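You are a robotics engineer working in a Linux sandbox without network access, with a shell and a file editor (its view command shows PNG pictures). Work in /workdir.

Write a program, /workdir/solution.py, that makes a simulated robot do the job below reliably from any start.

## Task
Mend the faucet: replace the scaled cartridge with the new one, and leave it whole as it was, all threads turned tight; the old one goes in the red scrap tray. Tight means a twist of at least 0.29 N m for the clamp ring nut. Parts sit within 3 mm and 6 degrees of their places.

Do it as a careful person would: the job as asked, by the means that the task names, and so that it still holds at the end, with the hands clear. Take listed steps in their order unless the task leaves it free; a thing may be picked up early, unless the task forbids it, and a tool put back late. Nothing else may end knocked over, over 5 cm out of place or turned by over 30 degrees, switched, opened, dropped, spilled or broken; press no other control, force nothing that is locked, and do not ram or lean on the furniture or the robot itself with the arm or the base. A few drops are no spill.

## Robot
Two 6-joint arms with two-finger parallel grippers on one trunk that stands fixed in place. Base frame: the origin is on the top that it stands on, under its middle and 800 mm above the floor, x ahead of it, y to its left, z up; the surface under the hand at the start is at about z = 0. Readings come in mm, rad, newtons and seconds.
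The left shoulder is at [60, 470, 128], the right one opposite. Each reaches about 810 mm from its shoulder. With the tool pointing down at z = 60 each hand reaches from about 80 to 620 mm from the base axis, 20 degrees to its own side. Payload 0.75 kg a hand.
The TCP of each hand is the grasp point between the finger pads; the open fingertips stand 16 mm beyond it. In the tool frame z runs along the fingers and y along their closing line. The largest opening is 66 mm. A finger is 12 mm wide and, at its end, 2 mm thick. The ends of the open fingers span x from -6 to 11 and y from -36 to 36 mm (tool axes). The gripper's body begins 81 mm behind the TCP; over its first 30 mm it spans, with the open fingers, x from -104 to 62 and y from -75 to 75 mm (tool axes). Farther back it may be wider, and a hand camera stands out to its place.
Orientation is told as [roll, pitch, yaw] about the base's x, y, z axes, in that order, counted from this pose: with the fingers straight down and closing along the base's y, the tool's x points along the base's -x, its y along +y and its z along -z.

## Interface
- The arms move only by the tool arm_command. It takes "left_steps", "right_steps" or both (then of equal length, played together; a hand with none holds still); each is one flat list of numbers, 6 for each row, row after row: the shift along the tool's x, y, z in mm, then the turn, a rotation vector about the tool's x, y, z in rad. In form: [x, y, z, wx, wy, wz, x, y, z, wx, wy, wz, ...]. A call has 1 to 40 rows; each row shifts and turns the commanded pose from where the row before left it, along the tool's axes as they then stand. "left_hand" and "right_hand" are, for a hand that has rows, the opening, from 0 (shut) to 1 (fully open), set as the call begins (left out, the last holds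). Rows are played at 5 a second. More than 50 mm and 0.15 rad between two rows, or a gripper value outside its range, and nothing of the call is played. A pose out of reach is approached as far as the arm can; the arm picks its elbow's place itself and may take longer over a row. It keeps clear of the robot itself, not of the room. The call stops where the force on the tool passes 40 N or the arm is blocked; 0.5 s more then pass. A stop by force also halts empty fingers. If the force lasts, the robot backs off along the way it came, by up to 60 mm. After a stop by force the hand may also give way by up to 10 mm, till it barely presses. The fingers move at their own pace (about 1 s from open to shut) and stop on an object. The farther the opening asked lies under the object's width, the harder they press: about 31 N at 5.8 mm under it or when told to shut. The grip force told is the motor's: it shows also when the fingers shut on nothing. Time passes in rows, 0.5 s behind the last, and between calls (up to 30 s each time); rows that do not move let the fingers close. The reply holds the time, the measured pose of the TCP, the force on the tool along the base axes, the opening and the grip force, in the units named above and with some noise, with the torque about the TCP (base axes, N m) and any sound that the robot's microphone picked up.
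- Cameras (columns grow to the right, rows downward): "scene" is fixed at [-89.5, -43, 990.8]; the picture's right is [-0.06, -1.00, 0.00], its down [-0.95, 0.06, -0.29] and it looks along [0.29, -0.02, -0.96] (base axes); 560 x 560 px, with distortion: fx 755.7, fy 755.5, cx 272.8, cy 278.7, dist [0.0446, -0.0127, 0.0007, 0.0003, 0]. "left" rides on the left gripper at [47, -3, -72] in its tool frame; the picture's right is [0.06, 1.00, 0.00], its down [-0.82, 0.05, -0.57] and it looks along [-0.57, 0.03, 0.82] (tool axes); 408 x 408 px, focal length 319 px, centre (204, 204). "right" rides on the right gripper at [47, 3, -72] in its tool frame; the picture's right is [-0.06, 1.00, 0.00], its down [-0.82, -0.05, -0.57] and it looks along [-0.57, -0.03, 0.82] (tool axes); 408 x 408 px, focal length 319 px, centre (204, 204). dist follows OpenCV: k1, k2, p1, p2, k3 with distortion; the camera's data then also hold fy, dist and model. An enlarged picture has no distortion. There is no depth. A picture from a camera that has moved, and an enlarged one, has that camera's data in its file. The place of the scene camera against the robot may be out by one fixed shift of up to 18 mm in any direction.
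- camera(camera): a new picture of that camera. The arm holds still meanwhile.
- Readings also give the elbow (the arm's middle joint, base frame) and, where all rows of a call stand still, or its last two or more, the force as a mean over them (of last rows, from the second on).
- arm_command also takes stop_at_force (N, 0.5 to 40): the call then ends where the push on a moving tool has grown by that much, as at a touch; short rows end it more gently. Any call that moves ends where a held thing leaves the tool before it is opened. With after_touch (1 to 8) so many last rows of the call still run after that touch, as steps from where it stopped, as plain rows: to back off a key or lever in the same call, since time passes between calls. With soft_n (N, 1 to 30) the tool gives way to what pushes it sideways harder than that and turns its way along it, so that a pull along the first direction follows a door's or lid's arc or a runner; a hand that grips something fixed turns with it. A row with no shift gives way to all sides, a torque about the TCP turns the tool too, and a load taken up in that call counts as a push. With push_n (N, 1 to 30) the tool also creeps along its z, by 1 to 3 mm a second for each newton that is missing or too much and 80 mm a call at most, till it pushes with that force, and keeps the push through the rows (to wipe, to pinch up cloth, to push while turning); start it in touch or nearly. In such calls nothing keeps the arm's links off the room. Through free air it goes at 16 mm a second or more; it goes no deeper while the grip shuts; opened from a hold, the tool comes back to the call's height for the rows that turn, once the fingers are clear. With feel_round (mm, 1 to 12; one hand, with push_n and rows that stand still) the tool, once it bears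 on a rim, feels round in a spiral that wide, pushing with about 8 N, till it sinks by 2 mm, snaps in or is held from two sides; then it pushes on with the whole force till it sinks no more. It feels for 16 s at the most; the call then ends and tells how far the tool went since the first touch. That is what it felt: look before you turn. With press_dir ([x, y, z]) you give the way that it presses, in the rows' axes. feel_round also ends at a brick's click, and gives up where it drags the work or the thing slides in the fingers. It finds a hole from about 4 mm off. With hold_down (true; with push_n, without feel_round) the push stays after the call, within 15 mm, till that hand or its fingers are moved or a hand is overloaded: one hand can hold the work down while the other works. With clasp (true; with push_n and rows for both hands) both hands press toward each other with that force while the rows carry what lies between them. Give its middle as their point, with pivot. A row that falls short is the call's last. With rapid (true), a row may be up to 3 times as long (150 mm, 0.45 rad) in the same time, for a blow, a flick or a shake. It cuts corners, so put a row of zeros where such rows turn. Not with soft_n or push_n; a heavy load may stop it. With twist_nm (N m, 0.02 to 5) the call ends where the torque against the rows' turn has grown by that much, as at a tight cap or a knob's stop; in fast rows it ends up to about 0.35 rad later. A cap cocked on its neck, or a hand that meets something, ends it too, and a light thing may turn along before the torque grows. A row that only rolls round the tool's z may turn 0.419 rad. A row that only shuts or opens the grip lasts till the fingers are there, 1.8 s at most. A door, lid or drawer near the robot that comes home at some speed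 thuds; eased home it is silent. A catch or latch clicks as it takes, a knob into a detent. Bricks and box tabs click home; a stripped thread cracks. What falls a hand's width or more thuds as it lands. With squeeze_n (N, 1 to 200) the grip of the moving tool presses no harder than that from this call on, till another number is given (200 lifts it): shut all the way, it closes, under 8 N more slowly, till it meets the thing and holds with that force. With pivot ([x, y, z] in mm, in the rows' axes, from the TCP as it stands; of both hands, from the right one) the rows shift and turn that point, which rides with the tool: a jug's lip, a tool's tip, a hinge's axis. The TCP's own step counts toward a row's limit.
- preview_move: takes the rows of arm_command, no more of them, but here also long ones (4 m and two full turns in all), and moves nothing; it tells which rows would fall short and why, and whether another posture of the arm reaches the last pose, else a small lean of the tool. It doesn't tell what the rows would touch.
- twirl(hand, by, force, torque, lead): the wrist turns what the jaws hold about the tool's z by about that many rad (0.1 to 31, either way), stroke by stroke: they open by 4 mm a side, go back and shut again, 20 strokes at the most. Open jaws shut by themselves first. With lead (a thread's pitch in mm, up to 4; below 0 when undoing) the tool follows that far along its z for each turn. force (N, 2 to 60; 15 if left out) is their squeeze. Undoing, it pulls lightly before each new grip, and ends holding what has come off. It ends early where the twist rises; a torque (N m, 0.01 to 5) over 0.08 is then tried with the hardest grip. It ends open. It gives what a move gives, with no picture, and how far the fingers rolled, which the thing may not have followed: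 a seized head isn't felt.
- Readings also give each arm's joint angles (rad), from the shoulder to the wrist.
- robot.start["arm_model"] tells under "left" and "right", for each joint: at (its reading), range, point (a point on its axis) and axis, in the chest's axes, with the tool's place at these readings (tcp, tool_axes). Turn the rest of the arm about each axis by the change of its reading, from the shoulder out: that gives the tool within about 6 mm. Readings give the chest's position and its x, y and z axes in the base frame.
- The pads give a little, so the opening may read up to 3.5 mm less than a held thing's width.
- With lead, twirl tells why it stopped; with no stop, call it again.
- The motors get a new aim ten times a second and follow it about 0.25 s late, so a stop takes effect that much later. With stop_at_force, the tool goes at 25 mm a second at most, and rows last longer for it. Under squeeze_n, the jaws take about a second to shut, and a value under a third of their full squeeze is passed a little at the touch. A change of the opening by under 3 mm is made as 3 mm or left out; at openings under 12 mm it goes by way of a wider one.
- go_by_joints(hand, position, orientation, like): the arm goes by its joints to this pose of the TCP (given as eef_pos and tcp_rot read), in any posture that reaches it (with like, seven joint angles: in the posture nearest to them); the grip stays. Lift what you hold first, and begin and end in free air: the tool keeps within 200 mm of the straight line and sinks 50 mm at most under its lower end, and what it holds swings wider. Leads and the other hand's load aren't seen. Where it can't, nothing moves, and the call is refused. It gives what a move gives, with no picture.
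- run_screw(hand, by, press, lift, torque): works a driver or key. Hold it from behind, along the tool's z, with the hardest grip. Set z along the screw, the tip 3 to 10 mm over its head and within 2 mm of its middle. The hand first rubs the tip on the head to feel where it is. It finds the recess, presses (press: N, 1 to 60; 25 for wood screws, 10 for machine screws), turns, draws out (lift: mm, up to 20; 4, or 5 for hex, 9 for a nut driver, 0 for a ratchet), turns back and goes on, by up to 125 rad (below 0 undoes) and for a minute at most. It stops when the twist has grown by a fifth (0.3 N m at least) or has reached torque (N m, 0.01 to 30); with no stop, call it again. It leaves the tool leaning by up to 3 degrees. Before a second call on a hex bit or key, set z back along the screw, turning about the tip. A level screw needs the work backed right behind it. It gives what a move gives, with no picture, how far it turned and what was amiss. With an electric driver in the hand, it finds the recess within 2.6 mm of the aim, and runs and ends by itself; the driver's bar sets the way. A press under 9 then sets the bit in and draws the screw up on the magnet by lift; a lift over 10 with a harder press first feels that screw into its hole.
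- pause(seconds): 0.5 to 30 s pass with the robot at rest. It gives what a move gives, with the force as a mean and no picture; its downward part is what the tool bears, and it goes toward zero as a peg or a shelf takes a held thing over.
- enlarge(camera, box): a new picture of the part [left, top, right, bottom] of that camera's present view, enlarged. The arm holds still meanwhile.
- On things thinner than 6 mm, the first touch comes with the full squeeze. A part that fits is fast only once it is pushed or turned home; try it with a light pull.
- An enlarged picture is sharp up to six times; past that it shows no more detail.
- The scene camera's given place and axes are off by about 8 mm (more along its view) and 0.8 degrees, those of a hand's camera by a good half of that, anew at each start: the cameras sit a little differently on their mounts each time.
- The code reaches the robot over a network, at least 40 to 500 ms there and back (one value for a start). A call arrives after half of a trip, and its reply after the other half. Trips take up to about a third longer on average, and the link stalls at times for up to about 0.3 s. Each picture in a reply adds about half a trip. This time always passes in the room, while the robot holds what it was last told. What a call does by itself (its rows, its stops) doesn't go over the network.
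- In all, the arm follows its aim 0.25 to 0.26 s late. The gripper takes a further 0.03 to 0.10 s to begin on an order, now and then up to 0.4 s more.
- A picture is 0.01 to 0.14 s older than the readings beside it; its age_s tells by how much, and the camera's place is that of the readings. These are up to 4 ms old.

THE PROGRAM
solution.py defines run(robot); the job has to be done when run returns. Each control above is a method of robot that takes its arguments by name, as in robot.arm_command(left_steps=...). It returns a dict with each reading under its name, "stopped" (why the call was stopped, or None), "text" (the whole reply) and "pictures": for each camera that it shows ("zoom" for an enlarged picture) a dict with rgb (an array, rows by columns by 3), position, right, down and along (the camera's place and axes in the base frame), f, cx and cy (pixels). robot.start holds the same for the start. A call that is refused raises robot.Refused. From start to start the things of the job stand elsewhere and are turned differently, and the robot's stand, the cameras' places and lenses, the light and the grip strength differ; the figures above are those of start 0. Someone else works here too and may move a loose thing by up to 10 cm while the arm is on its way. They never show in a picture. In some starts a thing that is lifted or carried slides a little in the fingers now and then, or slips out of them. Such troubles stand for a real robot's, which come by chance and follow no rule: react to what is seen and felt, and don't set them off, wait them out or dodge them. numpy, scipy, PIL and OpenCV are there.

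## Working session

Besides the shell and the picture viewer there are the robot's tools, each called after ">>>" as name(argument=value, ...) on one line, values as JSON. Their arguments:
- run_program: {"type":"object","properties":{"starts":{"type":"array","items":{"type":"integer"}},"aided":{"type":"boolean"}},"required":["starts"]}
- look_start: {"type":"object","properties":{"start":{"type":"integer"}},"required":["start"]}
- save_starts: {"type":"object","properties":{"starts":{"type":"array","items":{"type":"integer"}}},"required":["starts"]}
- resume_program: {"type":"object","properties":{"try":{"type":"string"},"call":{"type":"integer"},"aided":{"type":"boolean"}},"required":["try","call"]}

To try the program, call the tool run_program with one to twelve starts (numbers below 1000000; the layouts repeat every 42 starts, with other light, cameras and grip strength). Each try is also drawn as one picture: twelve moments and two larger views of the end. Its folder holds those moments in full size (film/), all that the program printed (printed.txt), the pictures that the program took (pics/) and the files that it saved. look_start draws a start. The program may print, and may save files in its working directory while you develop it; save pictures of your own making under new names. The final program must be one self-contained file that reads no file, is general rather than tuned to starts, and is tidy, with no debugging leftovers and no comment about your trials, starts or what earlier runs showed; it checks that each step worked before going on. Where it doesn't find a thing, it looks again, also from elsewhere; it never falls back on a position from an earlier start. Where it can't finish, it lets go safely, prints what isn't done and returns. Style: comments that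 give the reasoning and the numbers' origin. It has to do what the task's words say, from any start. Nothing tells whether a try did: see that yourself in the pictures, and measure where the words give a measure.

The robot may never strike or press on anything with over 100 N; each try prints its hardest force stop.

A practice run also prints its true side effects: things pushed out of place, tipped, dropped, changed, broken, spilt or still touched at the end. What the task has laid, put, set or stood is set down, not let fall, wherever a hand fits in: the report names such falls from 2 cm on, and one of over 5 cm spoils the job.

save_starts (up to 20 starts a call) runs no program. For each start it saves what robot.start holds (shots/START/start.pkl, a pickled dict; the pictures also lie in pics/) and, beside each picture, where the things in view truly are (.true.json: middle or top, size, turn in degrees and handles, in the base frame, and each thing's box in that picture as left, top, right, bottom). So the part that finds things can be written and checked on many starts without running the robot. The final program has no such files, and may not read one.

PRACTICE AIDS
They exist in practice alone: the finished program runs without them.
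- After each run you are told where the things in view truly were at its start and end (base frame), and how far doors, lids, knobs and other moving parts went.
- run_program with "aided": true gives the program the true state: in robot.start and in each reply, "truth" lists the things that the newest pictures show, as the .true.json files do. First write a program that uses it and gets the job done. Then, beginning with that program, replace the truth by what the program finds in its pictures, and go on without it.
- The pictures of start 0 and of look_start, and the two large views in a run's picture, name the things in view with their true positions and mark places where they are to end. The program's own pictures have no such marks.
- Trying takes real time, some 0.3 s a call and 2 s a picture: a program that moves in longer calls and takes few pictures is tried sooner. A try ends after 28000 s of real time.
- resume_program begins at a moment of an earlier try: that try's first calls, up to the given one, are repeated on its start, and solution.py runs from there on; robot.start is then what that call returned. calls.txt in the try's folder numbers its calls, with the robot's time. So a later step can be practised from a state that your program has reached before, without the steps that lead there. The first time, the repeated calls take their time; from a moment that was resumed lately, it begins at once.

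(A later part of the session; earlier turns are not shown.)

```bash
cd /workdir; cat dev/src/55_workplace.py
```

```text
# ---------------------------------------------------------------------------------------------
# The workplace: what stands where, and the ways of the hands through it
# ---------------------------------------------------------------------------------------------

# Table and board are drawn low, since fingertips may come closer to them than to other things.
SURFACES = [box((-700, 700), (-900, 900), (-50, -4)), box(BOARD_X, BOARD_Y, (0, BOARD_TOP - 4))]
# The leaflet leans behind the board; beside it and past the board's ends stand other people's things.
CLUTTER = [np.vstack([box([186], (-250, 250), [0]), box([380], (-250, 250), (0, 265))]),
           box((205, 600), (250, 900), (0, 150)), box((205, 600), (-900, -250), (0, 150)),
           box((0, 205), (400, 900), (0, 150)), box((0, 205), (-900, -400), (0, 150))]
LEVER_REST = box((95, 125), (-107, -99), (BOARD_TOP, 26))       # a block on the board
HANDLE_AT_REST = flat_pose(110, -30, 0, BOARD_TOP)              # there the handle lies level
# The robot's camera pole and the feet of its arms, in the base frame.
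POLE = [cylinder(50, 0, 55), cylinder(37, 55, 95), np.vstack([ring(17, 95), ring(24, 700) - [180, 0, 0]])]
POLE += [cylinder(105, 0, 60) + [60, y, 0] for y in (-470, 470)]

# Places (x, y toward the arm's own side, z, yaw from its natural one) for calibrating an arm:
# spread in yaw to tell the camera's mount from the wrist's offsets, and high while it is rough.
VIEWPOINTS = [(0, 70, 215, 0), (-20, 30, 205, 0.9), (20, 30, 205, -0.9), (0, 0, 195, 2.2), (0, 0, 195, -2.2),
              (60, 130, 150, 0.3), (0, 30, 185, 0)]

BUSY = 0.25
TURNS = np.radians([0, 30, -30, 60, -60, 90, -90, 120, -120, 150, -150, 180])      # least first
SPARE = 14.0        # of the reach, left over in a plan, since things never go quite as planned

Plan = collections.namedtuple("Plan", "arm grasp width target")


def opened(width):
    """An opening that leaves 11 mm on either side of a part."""
    return min(FULL_OPENING, width + 22)


def first(items):
    return next(iter(items), None)


class Workplace:
    """Keeps track of the things on the table, and moves the hands without touching them."""

    def __init__(self, robot):
        self.robot = robot
        self.arms = [Arm(robot, "left"), Arm(robot, "right")]
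        # The faucet's origin is on the table: it is the bench frame, unless someone moves it.
        self.faucet, self.tray = Body([PLATE] + BODY, np.eye(4)), make_tray()
        self.handle, self.dome, self.nut = make_handle(), make_dome(), make_nut()
        self.old, self.new = make_cartridge("scaled cartridge"), make_cartridge("new cartridge")
        self.things = [self.faucet, self.tray, self.handle, self.dome, self.nut, self.old, self.new]
        self.mounted = [self.old, self.nut, self.dome, self.handle]
        for part in self.mounted:
            part.pose, part.lost = self.seat_of(part), False
        self.surfaces, self.rest = Body(SURFACES, np.eye(4)), Body([LEVER_REST], np.eye(4))
        self.clutter, self.pole = Body(CLUTTER, np.eye(4)), Body(POLE)

    def seat_of(self, part):
        return shifted(self.faucet.pose, z=part.seat)

    def holder(self, part):
        return first(arm for arm in self.arms if arm.load is part)

    def known(self, *others):
        return [thing for thing in self.things if not thing.lost and thing not in others]

    def obstacles(self, *others):
        return [self.surfaces, self.rest, self.clutter, self.pole] + self.known(*others)

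    def is_over_faucet(self, part, where):
        return norm((where - self.faucet.pose)[:2, 3]) < 12 and where[2, 3] > part.seat - 5 and tilt_of(where) < 0.6

    def around(self, part, where):
        """What the hand must keep off with a part there. On the faucet, the others are inside it."""
        return self.obstacles(part, *self.mounted * bool(self.is_over_faucet(part, where)))

    def level(self, point):
        """The height of whatever a thing would stand on there."""
        supports = [(self.tray, (-46, 46), (-51, 51), BOARD_TOP + TRAY_FLOOR),
                    (self.faucet, PLATE_X, PLATE_Y, PLATE_TOP), (self.surfaces, BOARD_X, BOARD_Y, BOARD_TOP)]
        for body, xs, ys, height in supports:
            if not body.lost:
                x, y, _ = apply(inv(body.pose), point)
                if xs[0] < x < xs[1] and ys[0] < y < ys[1]:
                    return height
        return 0.0

    # Setting up

    def park(self, arm):
        """Takes a hand to the side, out of the other's way and the overhead camera's view."""
        if not arm.parked:
            aside = down_pose(260, 430 * arm.sign, 290, -arm.sign * math.pi / 2)
            if arm.model is not None:
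                self.go(arm, inv(arm.model.bench()) @ aside)
                aside = arm.chain.forward(arm.q)
            arm.jump(aside)
            arm.parked = True

    def find_board(self):
        """The bench frame in the base frame, as the overhead camera or else a hand's camera has it."""
        for arm in self.arms:
            self.park(arm)
        for arm in [None] + self.arms:
            if arm is not None:
                arm.jump(down_pose(230, 150 * arm.sign, 320, -arm.sign * math.pi / 2))
                arm.parked = False
            camera = "scene" if arm is None else arm.side
            found = find_bench(Picture(self.robot.camera(camera=camera)["pictures"][camera]))
            if arm is not None:
                self.park(arm)
            if found is not None and found[1] > 100:
                return found[0]
        raise Mishap("the work board is not in view")

    def calibrate(self, arm, bench):
        arm.model = model = Calibration(arm.chain, arm.mount, bench)
        for x, y, z, yaw in VIEWPOINTS:
            goals = (down_pose(x, arm.sign * (y + aside), z, arm.sign * (yaw - math.pi / 2)) for aside in range(0, 400, 20))
            goal = first(goal for goal in goals if arm.solve(goal, None, SPARE) is not None)
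            if goal is None:
                raise Mishap("the board is out of the %s arm's reach" % arm.side)
            self.travel(arm, goal)
            model.add_rough(arm.view(WHOLE_FAUCET))
            if len(model.views) == 3:
                model.find_fingers()
        model.refine((12, 6))
        model.find_fingers()
        model.refine((4, 3, 3))
        if model.misfit() > 0.3:
            raise Mishap("the %s camera's pictures do not agree with one another" % arm.side)

    # Ways

    def is_clear(self, tool, opening, bodies):
        balls = hand_shape(opening)
        return all(body.lift(apply(tool, balls[:, :3]), balls[:, 3] + 4).max() <= 0 for body in bodies)

    def hover(self, arm, tool, bodies, spare=0.0):
        """From 55 mm back, or else up, the open fingers are clear of a part and the camera sees it."""
        return first(hover for hover in (tool @ pose(np.eye(3), [0, 0, -55]), shifted(tool, z=55))
                     if arm.solve(hover, None, spare) is not None and self.is_clear(hover, FULL_OPENING, bodies))

    def route(self, arm, start, q, goal, shape, load, spare=0.0):
        """Joint angles up from start, across just over everything, and down to goal; or None.

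        A load is carried low. An empty hand keeps over the height of a cartridge, in case one
        stands where it is not known to. The way bends aside where the arm cannot reach high enough."""
        end = arm.solve(goal)
        if end is None:
            return None
        chord = goal[:3, 3] - start[:3, 3]
        length = norm(chord[:2])
        shares = np.linspace(0, 1, int(max(length / 14, np.abs(end - q).max() / 0.12)) + 2)
        # The wrist turns evenly, so it never has to pass the end of its range.
        axes = np.array([arm.model.tool(q + share * (end - q))[:3, :3] for share in shares])
        offsets = shape[:, :3] @ axes.transpose(0, 2, 1)
        floors = (120, 0) if load is None and length > 40 else (0,)
        for floor, bend in itertools.product(floors, (0, 70, -70, 140, -140) if length > 40 else (0,)):
            places = start[:3, 3] + np.outer(shares, chord) + np.outer(np.sin(math.pi * shares) * bend, unit(np.cross(chord, UP)))
            lifts = [body.lift(places[:, None] + offsets, shape[:, 3] + (4 if body is self.pole else 16)).max(1)
                     for body in self.obstacles(load)]
            heights = np.maximum(places[:, 2] + np.maximum(np.max(lifts, 0), 0), floor)
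            # No dips, and slopes of at most 1.5, since the soft arm cuts corners.
            heights = np.minimum(np.maximum.accumulate(heights), np.maximum.accumulate(heights[::-1])[::-1])
            apart = np.maximum(np.abs(shares[:, None] - shares) - shares[1], 0) * max(length, 14 * len(shares))
            places[:, 2] = (heights - 1.5 * apart).max(1)
            stops = [start] + [pose(*stop) for stop in zip(axes, places)] + [goal]
            path = [q]
            for here, there in zip(stops, stops[1:]):
                leg = arm.line(here, there, path[-1], 12.0 if here is start or there is goal else 30.0, spare)
                if leg is None or np.abs(leg[0] - path[-1]).max() > 0.6:
                    break
                path += leg
            else:
                return path[1:]
        return None

    def way(self, arm, goal):
        """A route from where the arm is: direct, or else with a stop to turn in the open air."""
        start, shape = arm.tool(), arm.shape()
        detours = [[pose(end[:3, :3], [x, y * arm.sign, 190]) for end in (start, goal)] for x, y in ((10, 110), (-40, 200))]
        for stops in [[]] + detours:
            path = [arm.q]
            for here, there in zip([start] + stops, stops + [goal]):
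                leg = self.route(arm, here, path[-1], there, shape, arm.load)
                if leg is None:
                    break
                path += leg
            else:
                return path[1:]
        return None

    def go(self, arm, goal):
        path = self.way(arm, goal)
        if path is None:
            raise Mishap("the %s arm has no way to where it should go" % arm.side)
        arm.follow(path)

    def travel(self, arm, goal):
        """Goes somewhere over the table, with the other hand out of the way."""
        for other in self.arms:
            if other is not arm:
                self.park(other)
        self.go(arm, goal)

    def spots(self, part, posture):
        """Poses for a part on free places of the board: roomy ones first, then those near the faucet."""
        middle = apply(posture, part.middle)
        size = norm((apply(posture, np.vstack(part.solids)) - middle)[:, :2], axis=1).max()
        grid = box(np.arange(BOARD_X[0] + size + 15, BOARD_X[1] - size - 15, 20),
                   np.arange(BOARD_Y[0] + size + 15, BOARD_Y[1] - size - 15, 20), [BOARD_TOP])
        bodies = self.known(part) + [self.rest] + [Body(self.handle.solids, HANDLE_AT_REST)] * (part is not self.handle)
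        room = sum(np.all([np.isinf(body.lift(grid, size + space)) for body in bodies], 0) * 1 for space in (12, 28, 45))
        shoulders = apply(self.pole.pose, [arm.chain.shoulder for arm in self.arms])
        nearer = shoulders[int(norm(shoulders[1]) < norm(shoulders[0]) - 30)]       # the left side has more room
        stretch = np.maximum(norm(grid - nearer, axis=1) - 490, 0)
        prices = norm(grid - self.faucet.pose[:3, 3], axis=1) - 70 * room + 3 * stretch
        prices[room == 0] = np.inf
        while np.isfinite(prices.min()):
            x, y, z = place = grid[prices.argmin()]
            prices[norm(grid - place, axis=1) < 35] = np.inf
            for yaw in TURNS:
                yield flat_pose(x, y, bearing(part.pose) + yaw, z) @ shifted(posture, -middle[0], -middle[1])

    def plans(self, part, start, targets):
        """The easiest arm and grasp for taking a part from start to each target that has one."""
        holder = self.holder(part) if start is part.pose else None
        spare = SPARE if holder is None else SPARE / 3

        def has_room(arm, grasp, width, where):
            bodies = self.around(part, where)
            return (self.is_clear(where @ grasp, opened(width), bodies)
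                    and self.hover(arm, where @ grasp, bodies, spare) is not None)

        def can_come(arm, grasp):
            return (holder is not None or start is not part.pose
                    or self.way(arm, self.hover(arm, start @ grasp, self.around(part, start))))

        options = [] if holder is None else [(holder, inv(holder.grasp), holder.width, holder.q)]
        for arm in self.arms if holder is None else ():
            for grasp, width in part.grasps(start):
                q = arm.solve(start @ grasp, None, spare)
                if q is not None and has_room(arm, grasp, width, start):
                    options.append((arm, grasp, width, q))
        for target in targets:
            priced = []
            for arm, grasp, width, q in options:
                tool = target @ grasp
                end = arm.solve(tool, None, spare) if tool[2, 2] < -0.47 else None      # leaning 62 degrees at most
                if end is not None:
                    priced.append((arm.effort(q) + arm.effort(end), Plan(arm, grasp, width, target), q))
            for _, plan, q in sorted(priced, key=lambda item: item[0]):
                arm, grasp, width, _ = plan
                shape = loaded_shape(width, part, inv(grasp))
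                if (has_room(arm, grasp, width, target) and can_come(arm, grasp)
                        and self.route(arm, start @ grasp, q, target @ grasp, shape, part, spare)):
                    yield plan
                    break

    # Looking

    def covers(self, *others):
        return [solid for body in self.known(*others) + [self.rest] for solid in body.covers()]

    def sight(self, picture, thing):
        return Sight(picture, self.known(thing) + [self.rest, self.pole])

    def overhead(self):
        """A picture from the fixed camera, set by the board's edges."""
        for arm in self.arms:
            self.park(arm)
        picture = Picture(self.robot.camera(camera="scene")["pictures"]["scene"])
        picture.pose = self.pole.pose @ picture.pose
        spread = np.array([25, 25, 20, 0.03, 0.03, 0.03])
        rough_align(picture, self.covers(self.faucet) + BODY, spread)
        align(picture, self.covers(self.faucet) + BODY, spread)
        picture.hide_robot()
        return picture

    def look_from(self, arm, goals):
        """A free hand's picture from the first of some poses that it can get to, or None."""
        for goal in goals if arm.load is None else ():
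            if (arm.solve(goal, None, SPARE) is not None
                    and self.is_clear(shifted(goal, z=-10), FULL_OPENING, self.obstacles()) and self.way(arm, goal)):
                self.travel(arm, goal)
                return arm.view().picture
        return None

    def survey(self, near):
        """Pictures of the whole work area: from overhead, and then from the hands, nearest first."""
        yield self.overhead()
        places = box((-130, 40), (-260, -130, 0, 130, 260), [210])
        for x, y, z in places[np.argsort(norm(places - near, axis=1))]:
            for arm in self.arms:
                picture = self.look_from(arm, [down_pose(x, y + 60 * arm.sign, z, -arm.sign * math.pi / 2)])
                if picture is not None:
                    yield picture
                    break

    def look_around(self, point):
        """Pictures of a point from three or four sides. The camera stands 47 mm ahead of the TCP
        and 72 mm over it; looking back at a slope of 0.55, it sees just past the fingertips."""
        pictures = []
        for arm in sorted(self.arms, key=lambda arm: norm(apply(self.pole.pose, arm.chain.shoulder) - point)):
            for yaw in (2.2, 0.75, -0.75, -2.2) if len(pictures) < 3 else ():
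                picture = self.look_from(arm, (down_pose(*point[:2], z, yaw - arm.sign * math.pi / 2)
                                               @ pose(np.eye(3), [0.55 * (z - point[2] + 72) - 47, 0, 0])
                                               for z in (125, 160, 190, 220) if z > point[2] + 70))
                pictures += [picture] * (picture is not None)
        return pictures

    def cubes(self, near, reach):
        """Where a part may have come to rest: on the ground, or up on something."""
        steps = np.arange(-reach, reach + 1, CUBE)
        cubes = box(near[0] + steps, near[1] + steps, np.arange(11, 140, CUBE))
        cubes = cubes[((cubes > TABLE.min(0)) & (cubes < TABLE.max(0)))[:, :2].all(1)]
        return cubes[(cubes[:, 2] < CUBE) | (np.min([body.distance(cubes) for body in self.known()], 0) < 18)]

    def is_possible(self, part, where):
        """Whether a part has room there. On the faucet's axis, the parts go into one another."""
        core = apply(where, np.vstack([(solid[::3] + solid.mean(0)) / 2 for solid in part.solids]))
        return all(np.mean(body.distance(core) < -1.5) < 0.15 for body in self.around(part, where)
                   if body is not self.faucet or not self.is_over_faucet(part, where))

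    def looks_right(self, part, sights, where):
        """The cartridges have one shape, but the new one is blue and the scaled one brown."""
        body = apply(where, cylinder(9, 30, 40))
        blues = [np.median(sight.picture.lookup(sight.picture.blue, sight.picture.project(body))) for sight in sights]
        return part not in (self.old, self.new) or (np.median(blues) > 0.3) == (part is self.new)

    def identify(self, part, sights, near, reach):
        """The best match for a part within reach of a point."""
        rough = (where for where in hunt(part, sights, self.cubes(near, reach)) if self.is_possible(part, where))
        matches = [fit_pose(part, sights, where) for where in itertools.islice(rough, 40)]
        matches = sorted((match for match in matches if self.is_possible(part, match.pose)), key=lambda match: -match.weight)[:6]
        if part in (self.old, self.new):        # the hunt passes over the lug
            spins = [flat_pose(0, 0, yaw) for yaw in np.radians(range(0, 360, 10))]
            matches = [fit_pose(part, sights, best(judge(part, sights, match.pose @ spin) for spin in spins).pose)
                       for match in matches]
        return best(match for match in matches if self.looks_right(part, sights, match.pose))

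    def inspect(self, part, near, reach):
        """Looks for a part from all round a point, and once more round the part if it lies aside."""
        sights, aim = [], near
        for _ in range(2):
            sights += [self.sight(picture, part) for picture in self.look_around(aim)]
            match = self.identify(part, sights, near, reach)
            if match.quality < FAIR or norm(apply(match.pose, part.middle) - aim) < 35:
                break
            aim = apply(match.pose, part.middle)
        return match

    def spot(self, picture):
        """Places where a picture shows edges on what should be bare ground, the busiest first."""
        unknown = picture.outline([TABLE]) > picture.outline(self.covers() + self.clutter.covers() + self.pole.covers(), 3)
        rim = cv2.morphologyEx(picture.outline([BOARD]), cv2.MORPH_GRADIENT, np.ones((13, 13), np.uint8))
        edges = Sight(picture, []).lines.max(0) ** 2 * (unknown > rim)
        size = 18 * picture.f / picture.pose[2, 3]
        busy = blur(edges.astype(np.float32), size) * size
        peaks = np.argwhere((busy > BUSY) & (busy == cv2.dilate(busy, np.ones((int(3 * size),) * 2, np.uint8))))
        return picture.at_height(peaks[np.argsort(-busy[tuple(peaks.T)]), ::-1], 30)

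    def hints(self, part):
        """Where to look for a lost part, and how far round: first where it was last seen."""
        near, tried = np.zeros(3), []
        if part.pose is not None:
            near = np.minimum(part.centre(), [np.inf, np.inf, 50])
            tried.append(near)
            yield near, 72
        for picture in self.survey(near):
            for place in self.spot(picture):
                if all(norm((place - other)[:2]) > 40 for other in tried):
                    tried.append(place)
                    yield place, 48

    def search(self, part):
        """Finds a part in whatever way it lies. A faint match is taken only if there is no good one."""
        part.lost, matches = True, [best([])]
        for near, reach in self.hints(part):
            matches.append(self.inspect(part, near, reach))
            if matches[-1].quality > GOOD:
                break
        _, quality, where = max(matches, key=lambda match: match.quality)
        if quality < FAIR:
            raise Mishap("the %s is nowhere to be seen" % part.name)
        level = self.level(where[:3, 3])
        if tilt_of(where) < 0.06 and abs(where[2, 3] - level) < 2.5:        # it stands flat
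            where = flat_pose(where[0, 3], where[1, 3], heading(where), level)
        part.pose, part.lost = where, False

    def search_tray(self):
        for picture in self.survey(np.zeros(3) if self.tray.pose is None else self.tray.centre()):
            found = find_slab(picture, np.where(picture.warm > 0.55, 1.0, -1.0), self.tray.corners, flat_pose(40, 0), 340)
            if found is not None:
                self.tray.pose = fit_pose(self.tray, [self.sight(picture, self.tray)], shifted(found, z=BOARD_TOP),
                                          2 * ON_THE_FLAT, (12, 12, 8, 6)).pose
                self.confirm(self.tray, picture)
                if not self.tray.lost:
                    return
        raise Mishap("the scrap tray is nowhere to be seen")

    def confirm(self, thing, picture):
        """Corrects a resting thing's pose by a picture. Returns whether it is still there."""
        match = fit_pose(thing, [self.sight(picture, thing)], thing.pose, ON_THE_FLAT)
        thing.lost = match.quality < FAIR
        if not thing.lost:
            thing.pose = match.pose
        return not thing.lost

    def move_faucet(self, where):
        for part in self.mounted:
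            part.pose = where @ inv(self.faucet.pose) @ part.pose
        self.faucet.pose = where

    def fit_faucet(self, picture, reaches=(10, 4, 3)):
        """Corrects the faucet's pose by its plate's edges. Returns whether enough of them fit."""
        camera, before = picture.pose, self.faucet.pose
        covers = [apply(inv(before), solid) for solid in self.covers(self.faucet)] + BODY
        picture.pose = inv(before) @ camera
        fitting = align(picture, covers, np.array([2, 2, 1e-3, 1e-6, 1e-6, 0.02]), reaches, with_rim=False)
        in_view = edges_in_view(picture, covers, with_rim=False)[0]
        found, picture.pose = camera @ inv(picture.pose), camera
        # The long edges would still fit after a shift along them, so the ends are counted apart.
        ends = [(np.abs(points[:, 0]) < PLATE_X[1] - 4).sum() for points in (fitting, in_view)]
        if len(fitting) < max(15, 0.65 * len(in_view)) or ends[0] < 0.3 * ends[1] - 1:
            return False
        self.move_faucet(flat_pose(found[0, 3], found[1, 3], heading(found)))
        return True

    def confirm_faucet(self, picture):
        """The faucet stands loose, so it is checked before each step on it. Returns whether it stayed."""
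        before = self.faucet.pose
        if self.fit_faucet(picture):
            return norm(gap(self.faucet.pose, before)[:3]) < 8
        for picture in self.survey(before[:3, 3]):
            votes = np.where(picture.blue > picture.board_blue - 0.28, -1.0, picture.light < 110)    # dark grey
            found = find_slab(picture, votes, PLATE, before, 130)
            if found is not None:
                self.move_faucet(found)
                if self.fit_faucet(picture, (30, 15, 6, 3)):
                    return False
                self.move_faucet(before)
        raise Mishap("the faucet is nowhere to be seen")

    def confirm_grasp(self, arm, picture):
        """Finds how the part sits in the fingers: between the pads it can slide and swing."""
        part, tool, sights = arm.load, arm.tool(), [Sight(picture, [])]
        x, y, z = tool[:3, :3].T
        freedoms = np.array([np.r_[2 * x, 0, 0, 0], np.r_[2 * z, 0, 0, 0], np.r_[0, 0, 0, 0.03 * y]])
        match = best(fit_pose(part, sights, shifted(part.pose, z=rise), freedoms) for rise in range(8, -25, -4))
        if match.quality > FAIR:
            part.pose, arm.grasp = match.pose, inv(tool) @ match.pose
```

```bash
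cd /workdir; cat dev/src/60_job.py
```

```text
# ---------------------------------------------------------------------------------------------
# The job
# ---------------------------------------------------------------------------------------------

STEM_TOP, BORE_TOP = 135.0, 94.0
THREAD = 19.0               # rad from the nut's seat to the end of its thread
LEAD = 1.5 / (2 * math.pi)  # mm per rad
STROKE = 2.45               # the wrist rolls this far either way, well inside its range
TIGHT = 0.29                # N m, as the task has it
TWIST = 0.38                # aimed at, for the reading's noise of 0.03; the fingers hold about 0.55


class Job(Workplace):
    """The steps. Each can be begun again from wherever a mishap has left things."""

    def __init__(self, robot):
        super().__init__(robot)
        self.nut_rise = 0.0         # over its seat, along the thread
        self.nut_yaw = 0.0          # of the hand that turns it
        self.nut_turned = 0.0       # since it was put on
        self.nut_astray = False     # it missed the thread, and has to be put on anew

    def set_up(self):
        for arm in self.arms:
            self.park(arm)
            arm.model = None
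        bench = self.find_board()
        self.pole.pose = inv(bench)
        for arm in self.arms:
            self.calibrate(arm, bench)
        # Each camera has the robot's own place only to a centimetre; their mean is better.
        benches = np.mean([bench] + [arm.model.bench() for arm in self.arms], 0)
        self.pole.pose = inv(flat_pose(benches[0, 3], benches[1, 3], heading(benches)))

    # Taking and putting

    def approach(self, part, plan):
        """Brings the open hand over a part and looks. Returns whether it is where the plan had it."""
        self.travel(plan.arm, self.hover(plan.arm, part.pose @ plan.grasp, self.around(part, part.pose)))
        picture = plan.arm.view().picture
        return self.confirm_faucet(picture) if part in self.mounted else self.confirm(part, picture)

    def take(self, part, plan):
        """Grips a part as planned. Returns False if it is not where the plan had it."""
        arm, before = plan.arm, part.pose
        if not self.approach(part, plan):
            return False
        goal = part.pose @ plan.grasp
        if norm(gap(part.pose, before)[:3]) > 3:
            arm.move(part.pose @ inv(before) @ arm.tool())
        arm.grip(opened(plan.width))
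        arm.move(goal, 8.0)
        if arm.tool()[2, 3] < goal[2, 3] + 5:
            arm.settle(goal)
            arm.grip(0)
        # A square stem that is met askew reads up to 4.5 mm wider.
        if not -2.5 < arm.opening - plan.width < (5.5 if plan.width < 10 else 4.5):
            part.lost = part not in self.mounted
            raise Mishap("the fingers did not close on the %s" % part.name)
        # The pads centre the part and square it up; along them it stays where it stood.
        planned = inv(plan.grasp)
        arm.hold(part, nudged(planned, gap(inv(arm.tool()) @ part.pose, planned) * [1, 0, 1, 0, 1, 0]))
        return True

    def let_go(self, arm):
        """Opens the fingers no wider than needed, and draws the hand back."""
        bodies = self.obstacles() if arm.load is None else self.around(arm.load, arm.load.pose)
        arm.relax()
        arm.grip(opened(arm.opening))
        tool = arm.tool()
        for back in (self.hover(arm, tool, bodies), shifted(tool, z=45), shifted(tool, z=25)):
            if back is not None and arm.line(tool, back, arm.q) is not None:
                arm.move(back, 10.0)
                break
        arm.grip(FULL_OPENING)

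    def set_down(self, part, plan):
        arm = plan.arm
        goal = plan.target @ inv(arm.grasp)
        self.travel(arm, shifted(goal, z=14))
        arm.slide(shifted(goal, z=-7), 1.5)
        if arm.tool()[2, 3] > goal[2, 3] + 12:
            raise Mishap("something is in the way under the %s" % part.name)
        touched = part.pose
        self.let_go(arm)
        part.pose = shifted(plan.target, *(touched - plan.target)[:2, 3])
        self.confirm(part, arm.view().picture)

    def fetch(self, part, targets):
        """Gets a part in hand so that it can reach one of the poses that targets() lists.

        Where no one grasp serves, the part is set down on the way and taken anew."""
        def standing():
            return self.spots(part, part.postures[part is self.handle])

        def by_way_of(stops, onward):
            return first(plan for plan in self.plans(part, part.pose, stops) if first(self.plans(part, plan.target, onward())))

        lug_at = None
        for _ in range(10):
            if part.lost:
                self.search(part)
            plan = direct = first(self.plans(part, part.pose, targets()))
            if plan is None:
                plan = by_way_of(standing(), targets)
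            if plan is None and lies(part.pose):
                plan = by_way_of(self.spots(part, part.postures[-1]), standing)
            if plan is None:
                raise Mishap("no arm can take the %s where it should go" % part.name)
            if plan.arm.load is not part:
                if part is self.new and direct and not lies(part.pose) and part.pose is not lug_at:
                    if self.approach(part, plan):
                        self.find_lug(plan.arm)
                        lug_at = part.pose
                    continue
                if not self.take(part, plan):
                    continue
            if part in self.mounted:
                self.pull_off(plan.arm, part)
            elif direct:
                return plan
            else:
                self.set_down(part, plan)
        raise Mishap("the %s could not be got hold of" % part.name)

    def pull_off(self, arm, part):
        """Handle and dome pop off with 2 to 6 N. The nut is unscrewed, and then lifts freely."""
        if part is self.nut:
            self.unscrew(arm)
        elif not arm.slide(shifted(arm.tool(), z=10), 14):
            raise Mishap("the %s does not come off" % part.name)
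        top = BORE_TOP if part is self.old else STEM_TOP
        arm.move(shifted(self.seat_of(part), z=top + 6 - part.seat) @ self.turned_as(part) @ inv(arm.grasp), 8.0)
        self.mounted.remove(part)

    def turned_as(self, part):
        return flat_pose(0, 0, heading(part.pose) - heading(self.faucet.pose))

    # The nut

    def turn_nut(self, arm, angle, lift=0.0):
        """Turns the hand about the faucet's axis, following the thread if it holds the nut."""
        start = shifted(self.seat_of(self.nut), z=self.nut.grip - PAD[2] + self.nut_rise)
        lead = LEAD if arm.load is not None else 0.0
        steps = np.linspace(0, angle, int(abs(angle) / 0.13) + 2)[1:]
        path = [arm.q]
        for step in steps:
            goal = down_pose(*start[:3, 3] + UP * lead * step, self.nut_yaw + step) @ pose(np.eye(3), -PAD)
            path.append(arm.solve(goal, path[-1]))
            if path[-1] is None:
                raise Mishap("the %s arm cannot turn the nut" % arm.side)
        self.nut_yaw += angle
        self.nut_rise = np.clip(self.nut_rise + lead * angle, 0, LEAD * THREAD)
        arm.follow(path[1:], arm.give(lift))
        return goal

    def regrip_nut(self, arm, roll):
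        """Lets go of the nut, winds the wrist to a roll, and grips again."""
        arm.relax()
        arm.grip(self.nut.width + 12)
        self.nut_yaw = heading(arm.tool())
        arm.settle(self.turn_nut(arm, roll - arm.roll()))
        arm.grip(0)
        if abs(arm.opening - self.nut.width) > 2.5:
            raise Mishap("the fingers did not close on the nut")
        arm.hold(self.nut, inv(arm.tool()) @ shifted(self.seat_of(self.nut), z=self.nut_rise))

    def unscrew(self, arm):
        for _ in range(9):
            self.regrip_nut(arm, -STROKE)
            self.turn_nut(arm, 2 * STROKE, 1.0)
            if self.nut_rise > LEAD * THREAD * 0.7 and arm.slide(shifted(arm.tool(), z=9), 5):
                return
        raise Mishap("the nut does not come off")

    def tighten(self):
        """Screws the nut down, at the end in steps too short for the twist to outgrow the grip.

        The twist reading includes the wrist's friction, which the free run down the thread shows."""
        if self.nut_astray:
            self.put_on(self.nut)
        plan = first(self.plans(self.nut, self.nut.pose, [self.nut.pose]))
        if plan is None or not self.take(self.nut, plan):
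            raise Mishap("the nut is not within reach where it was")
        arm, free, twist, seated = plan.arm, [0.15] * 3, 0.0, False
        self.regrip_nut(arm, STROKE)
        while twist < TWIST and self.nut_turned < 2 * THREAD:
            if arm.roll() < -STROKE + 0.2:
                self.regrip_nut(arm, STROKE)
            step = 0.04 if seated else 0.18 if self.nut_turned > THREAD - 2.5 else 0.58
            self.turn_nut(arm, -step, -3.0 if self.nut_turned < 2 * math.pi else -1.0)
            self.nut_turned += step
            twist = arm.twist - np.median(free)
            if twist < 0.15:
                free.append(arm.twist)
            else:
                seated = self.nut_turned > THREAD - 2.5
                if twist > TIGHT:       # at rest the friction fades from the reading, which adds a margin
                    twist = np.mean([arm.twist, arm.wait().twist, arm.wait().twist]) - np.median(free)
        self.let_go(arm)
        self.nut_astray = not THREAD - 4 < self.nut_turned < 2 * THREAD
        if self.nut_astray:
            raise Mishap("the nut stopped after %.1f turns, not 3" % (self.nut_turned / (2 * math.pi)))
        self.nut.pose = self.seat_of(self.nut)
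        print("The nut is tight: %.2f N m after %.1f turns." % (twist, self.nut_turned / (2 * math.pi)))

    # The steps

    def ready_spare(self):
        """Makes sure of the new cartridge and the tray before anything is taken apart."""
        picture = self.overhead()
        for thing in (self.tray, self.new):
            if thing.lost and not self.spot(thing, picture):
                self.search(thing)
        while self.new.lost or lies(self.new.pose):
            self.set_down(self.new, self.fetch(self.new, lambda: self.spots(self.new, np.eye(4))))

    def lay_aside(self, part):
        def places():
            if part is self.handle and self.is_free(part, HANDLE_AT_REST):
                yield HANDLE_AT_REST
            yield from self.spots(part, part.postures[part is self.handle])

        self.set_down(part, self.fetch(part, places))

    def is_free(self, part, where):
        return all(np.isinf(thing.lift(apply(where, part.bulk), 15.0)).all() for thing in self.known(part))

    def scrap(self):
        """Sets the scaled cartridge down in the middle of the tray, as it stands or lies."""
        def places():
            posture = self.old.postures[lies(self.old.pose)]
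            middle = apply(posture, self.old.middle)
            for yaw in TURNS:
                yield flat_pose(*self.tray.pose[:2, 3], bearing(self.old.pose) + yaw, BOARD_TOP + TRAY_FLOOR) @ shifted(posture, -middle[0], -middle[1])

        for _ in range(6):
            if self.tray.lost:
                self.search(self.tray)
            if self.is_scrapped():
                return
            plan = self.fetch(self.old, places)
            self.travel(plan.arm, shifted(plan.target, z=40) @ inv(plan.arm.grasp))
            if self.confirm(self.tray, plan.arm.view().picture):
                self.set_down(self.old, plan)
        raise Mishap("the scaled cartridge is not in the tray")

    def is_scrapped(self):
        return not self.holder(self.old) and not self.old.lost and self.level(self.old.centre()) == BOARD_TOP + TRAY_FLOOR

    def put_on(self, part):
        """Lowers a part onto the faucet. Dome and handle are pushed till they are heard to snap."""
        plan = self.fetch(part, lambda: [self.seat_of(part) @ self.turned_as(part) if part is self.nut else self.seat_of(part)])
        arm, yaw = plan.arm, inv(self.seat_of(part)) @ plan.target
        if norm(part.pose[:2, 3] - self.faucet.pose[:2, 3]) > 30:
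            arm.move(shifted(arm.tool(), z=22))
            self.confirm_grasp(arm, arm.view().picture)
        above = (BORE_TOP if part is self.new else STEM_TOP) + 7 - part.seat
        self.travel(arm, shifted(self.seat_of(part), z=above) @ yaw @ inv(arm.grasp))
        picture = arm.view().picture
        if not self.confirm_faucet(picture):
            raise Mishap("the faucet is no longer where it stood")
        self.confirm_grasp(arm, picture)
        goal = self.seat_of(part) @ yaw @ inv(arm.grasp)
        arm.settle(shifted(goal, z=above), arm.grasp[:3, 3])
        snaps = part in (self.dome, self.handle)
        home = LEAD * THREAD if part is self.nut else 0.0
        for _ in range(4):
            arm.slide(shifted(goal, z=-7), 3, 5.0, "snap")
            if arm.tool()[2, 3] < goal[2, 3] + home + 4:
                break
            arm.feel(goal)
        else:
            raise Mishap("the %s sticks %.0f mm over its seat" % (part.name, arm.tool()[2, 3] - goal[2, 3]))
        if snaps and "snap" not in arm.sounds:
            arm.slide(shifted(goal, z=-7), 16, 5.0, "snap")
            if "snap" not in arm.sounds:
                raise Mishap("the %s does not snap home" % part.name)
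        self.let_go(arm)
        self.mounted.append(part)
        part.pose = shifted(self.seat_of(part), z=home)
        if part is self.nut:
            self.nut_rise, self.nut_turned, self.nut_astray = home, 0.0, False

    def finish(self):
        """Takes the hands away, and looks once more that the scaled cartridge is in the tray."""
        picture = self.overhead()
        for thing in (self.tray, self.old):
            if not thing.lost:
                self.confirm(thing, picture)
            if thing.lost:
                self.search(thing)
        self.scrap()
        for arm in self.arms:
            self.park(arm)

    def recover(self):
        """After a mishap: a hand keeps only what is loose, and else opens and draws back."""
        for arm in self.arms:
            if arm.parked or arm.model is None:
                continue
            if arm.load in self.mounted or (arm.load is None and arm.opening < FULL_OPENING - 2):
                self.let_go(arm)
            else:
                arm.relax()
        for part in self.mounted:
            part.pose, part.lost = shifted(self.seat_of(part), z=self.nut_rise * (part is self.nut)), False

    def give_up(self):
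        """Sets down what a hand still holds, and takes the hands away, each as far as it can."""
        for arm in self.arms:
            with contextlib.suppress(Mishap, self.robot.Refused):
                self.recover()
                part = arm.load
                if part is not None:
                    plan = first(self.plans(part, part.pose, self.spots(part, part.postures[lies(part.pose)])))
                    if plan is not None:
                        self.set_down(part, plan)
            with contextlib.suppress(Mishap, self.robot.Refused):
                if arm.load is not None:        # no free place is in reach: straight down, then
                    arm.slide(shifted(arm.tool(), z=-arm.tool()[2, 3]), 1.5)
                    self.let_go(arm)
            with contextlib.suppress(Mishap, self.robot.Refused):
                self.park(arm)


def run(robot):
    job = Job(robot)
    steps = [("find the faucet", job.set_up),
             ("find the new cartridge and the tray", job.ready_spare),
             ("take off the handle", lambda: job.lay_aside(job.handle)),
             ("take off the dome cover", lambda: job.lay_aside(job.dome)),
             ("take off the clamp ring nut", lambda: job.lay_aside(job.nut)),
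             ("put the scaled cartridge in the tray", job.scrap),
             ("put in the new cartridge", lambda: job.put_on(job.new)),
             ("put on the clamp ring nut", lambda: job.put_on(job.nut)),
             ("tighten the clamp ring nut", job.tighten),
             ("put on the dome cover", lambda: job.put_on(job.dome)),
             ("put on the handle", lambda: job.put_on(job.handle)),
             ("take the hands away and check the tray", job.finish)]
    for index, (name, step) in enumerate(steps):
        for attempt in range(5):
            try:
                if attempt:
                    job.recover()
                step()
                break
            except (Mishap, robot.Refused) as mishap:
                print("While trying to %s: %s." % (name, mishap))
        else:
            job.give_up()
            print("Not done: " + "; ".join(name for name, _ in steps[index:]) + ".")
            return
    print("The faucet is mended.")
```

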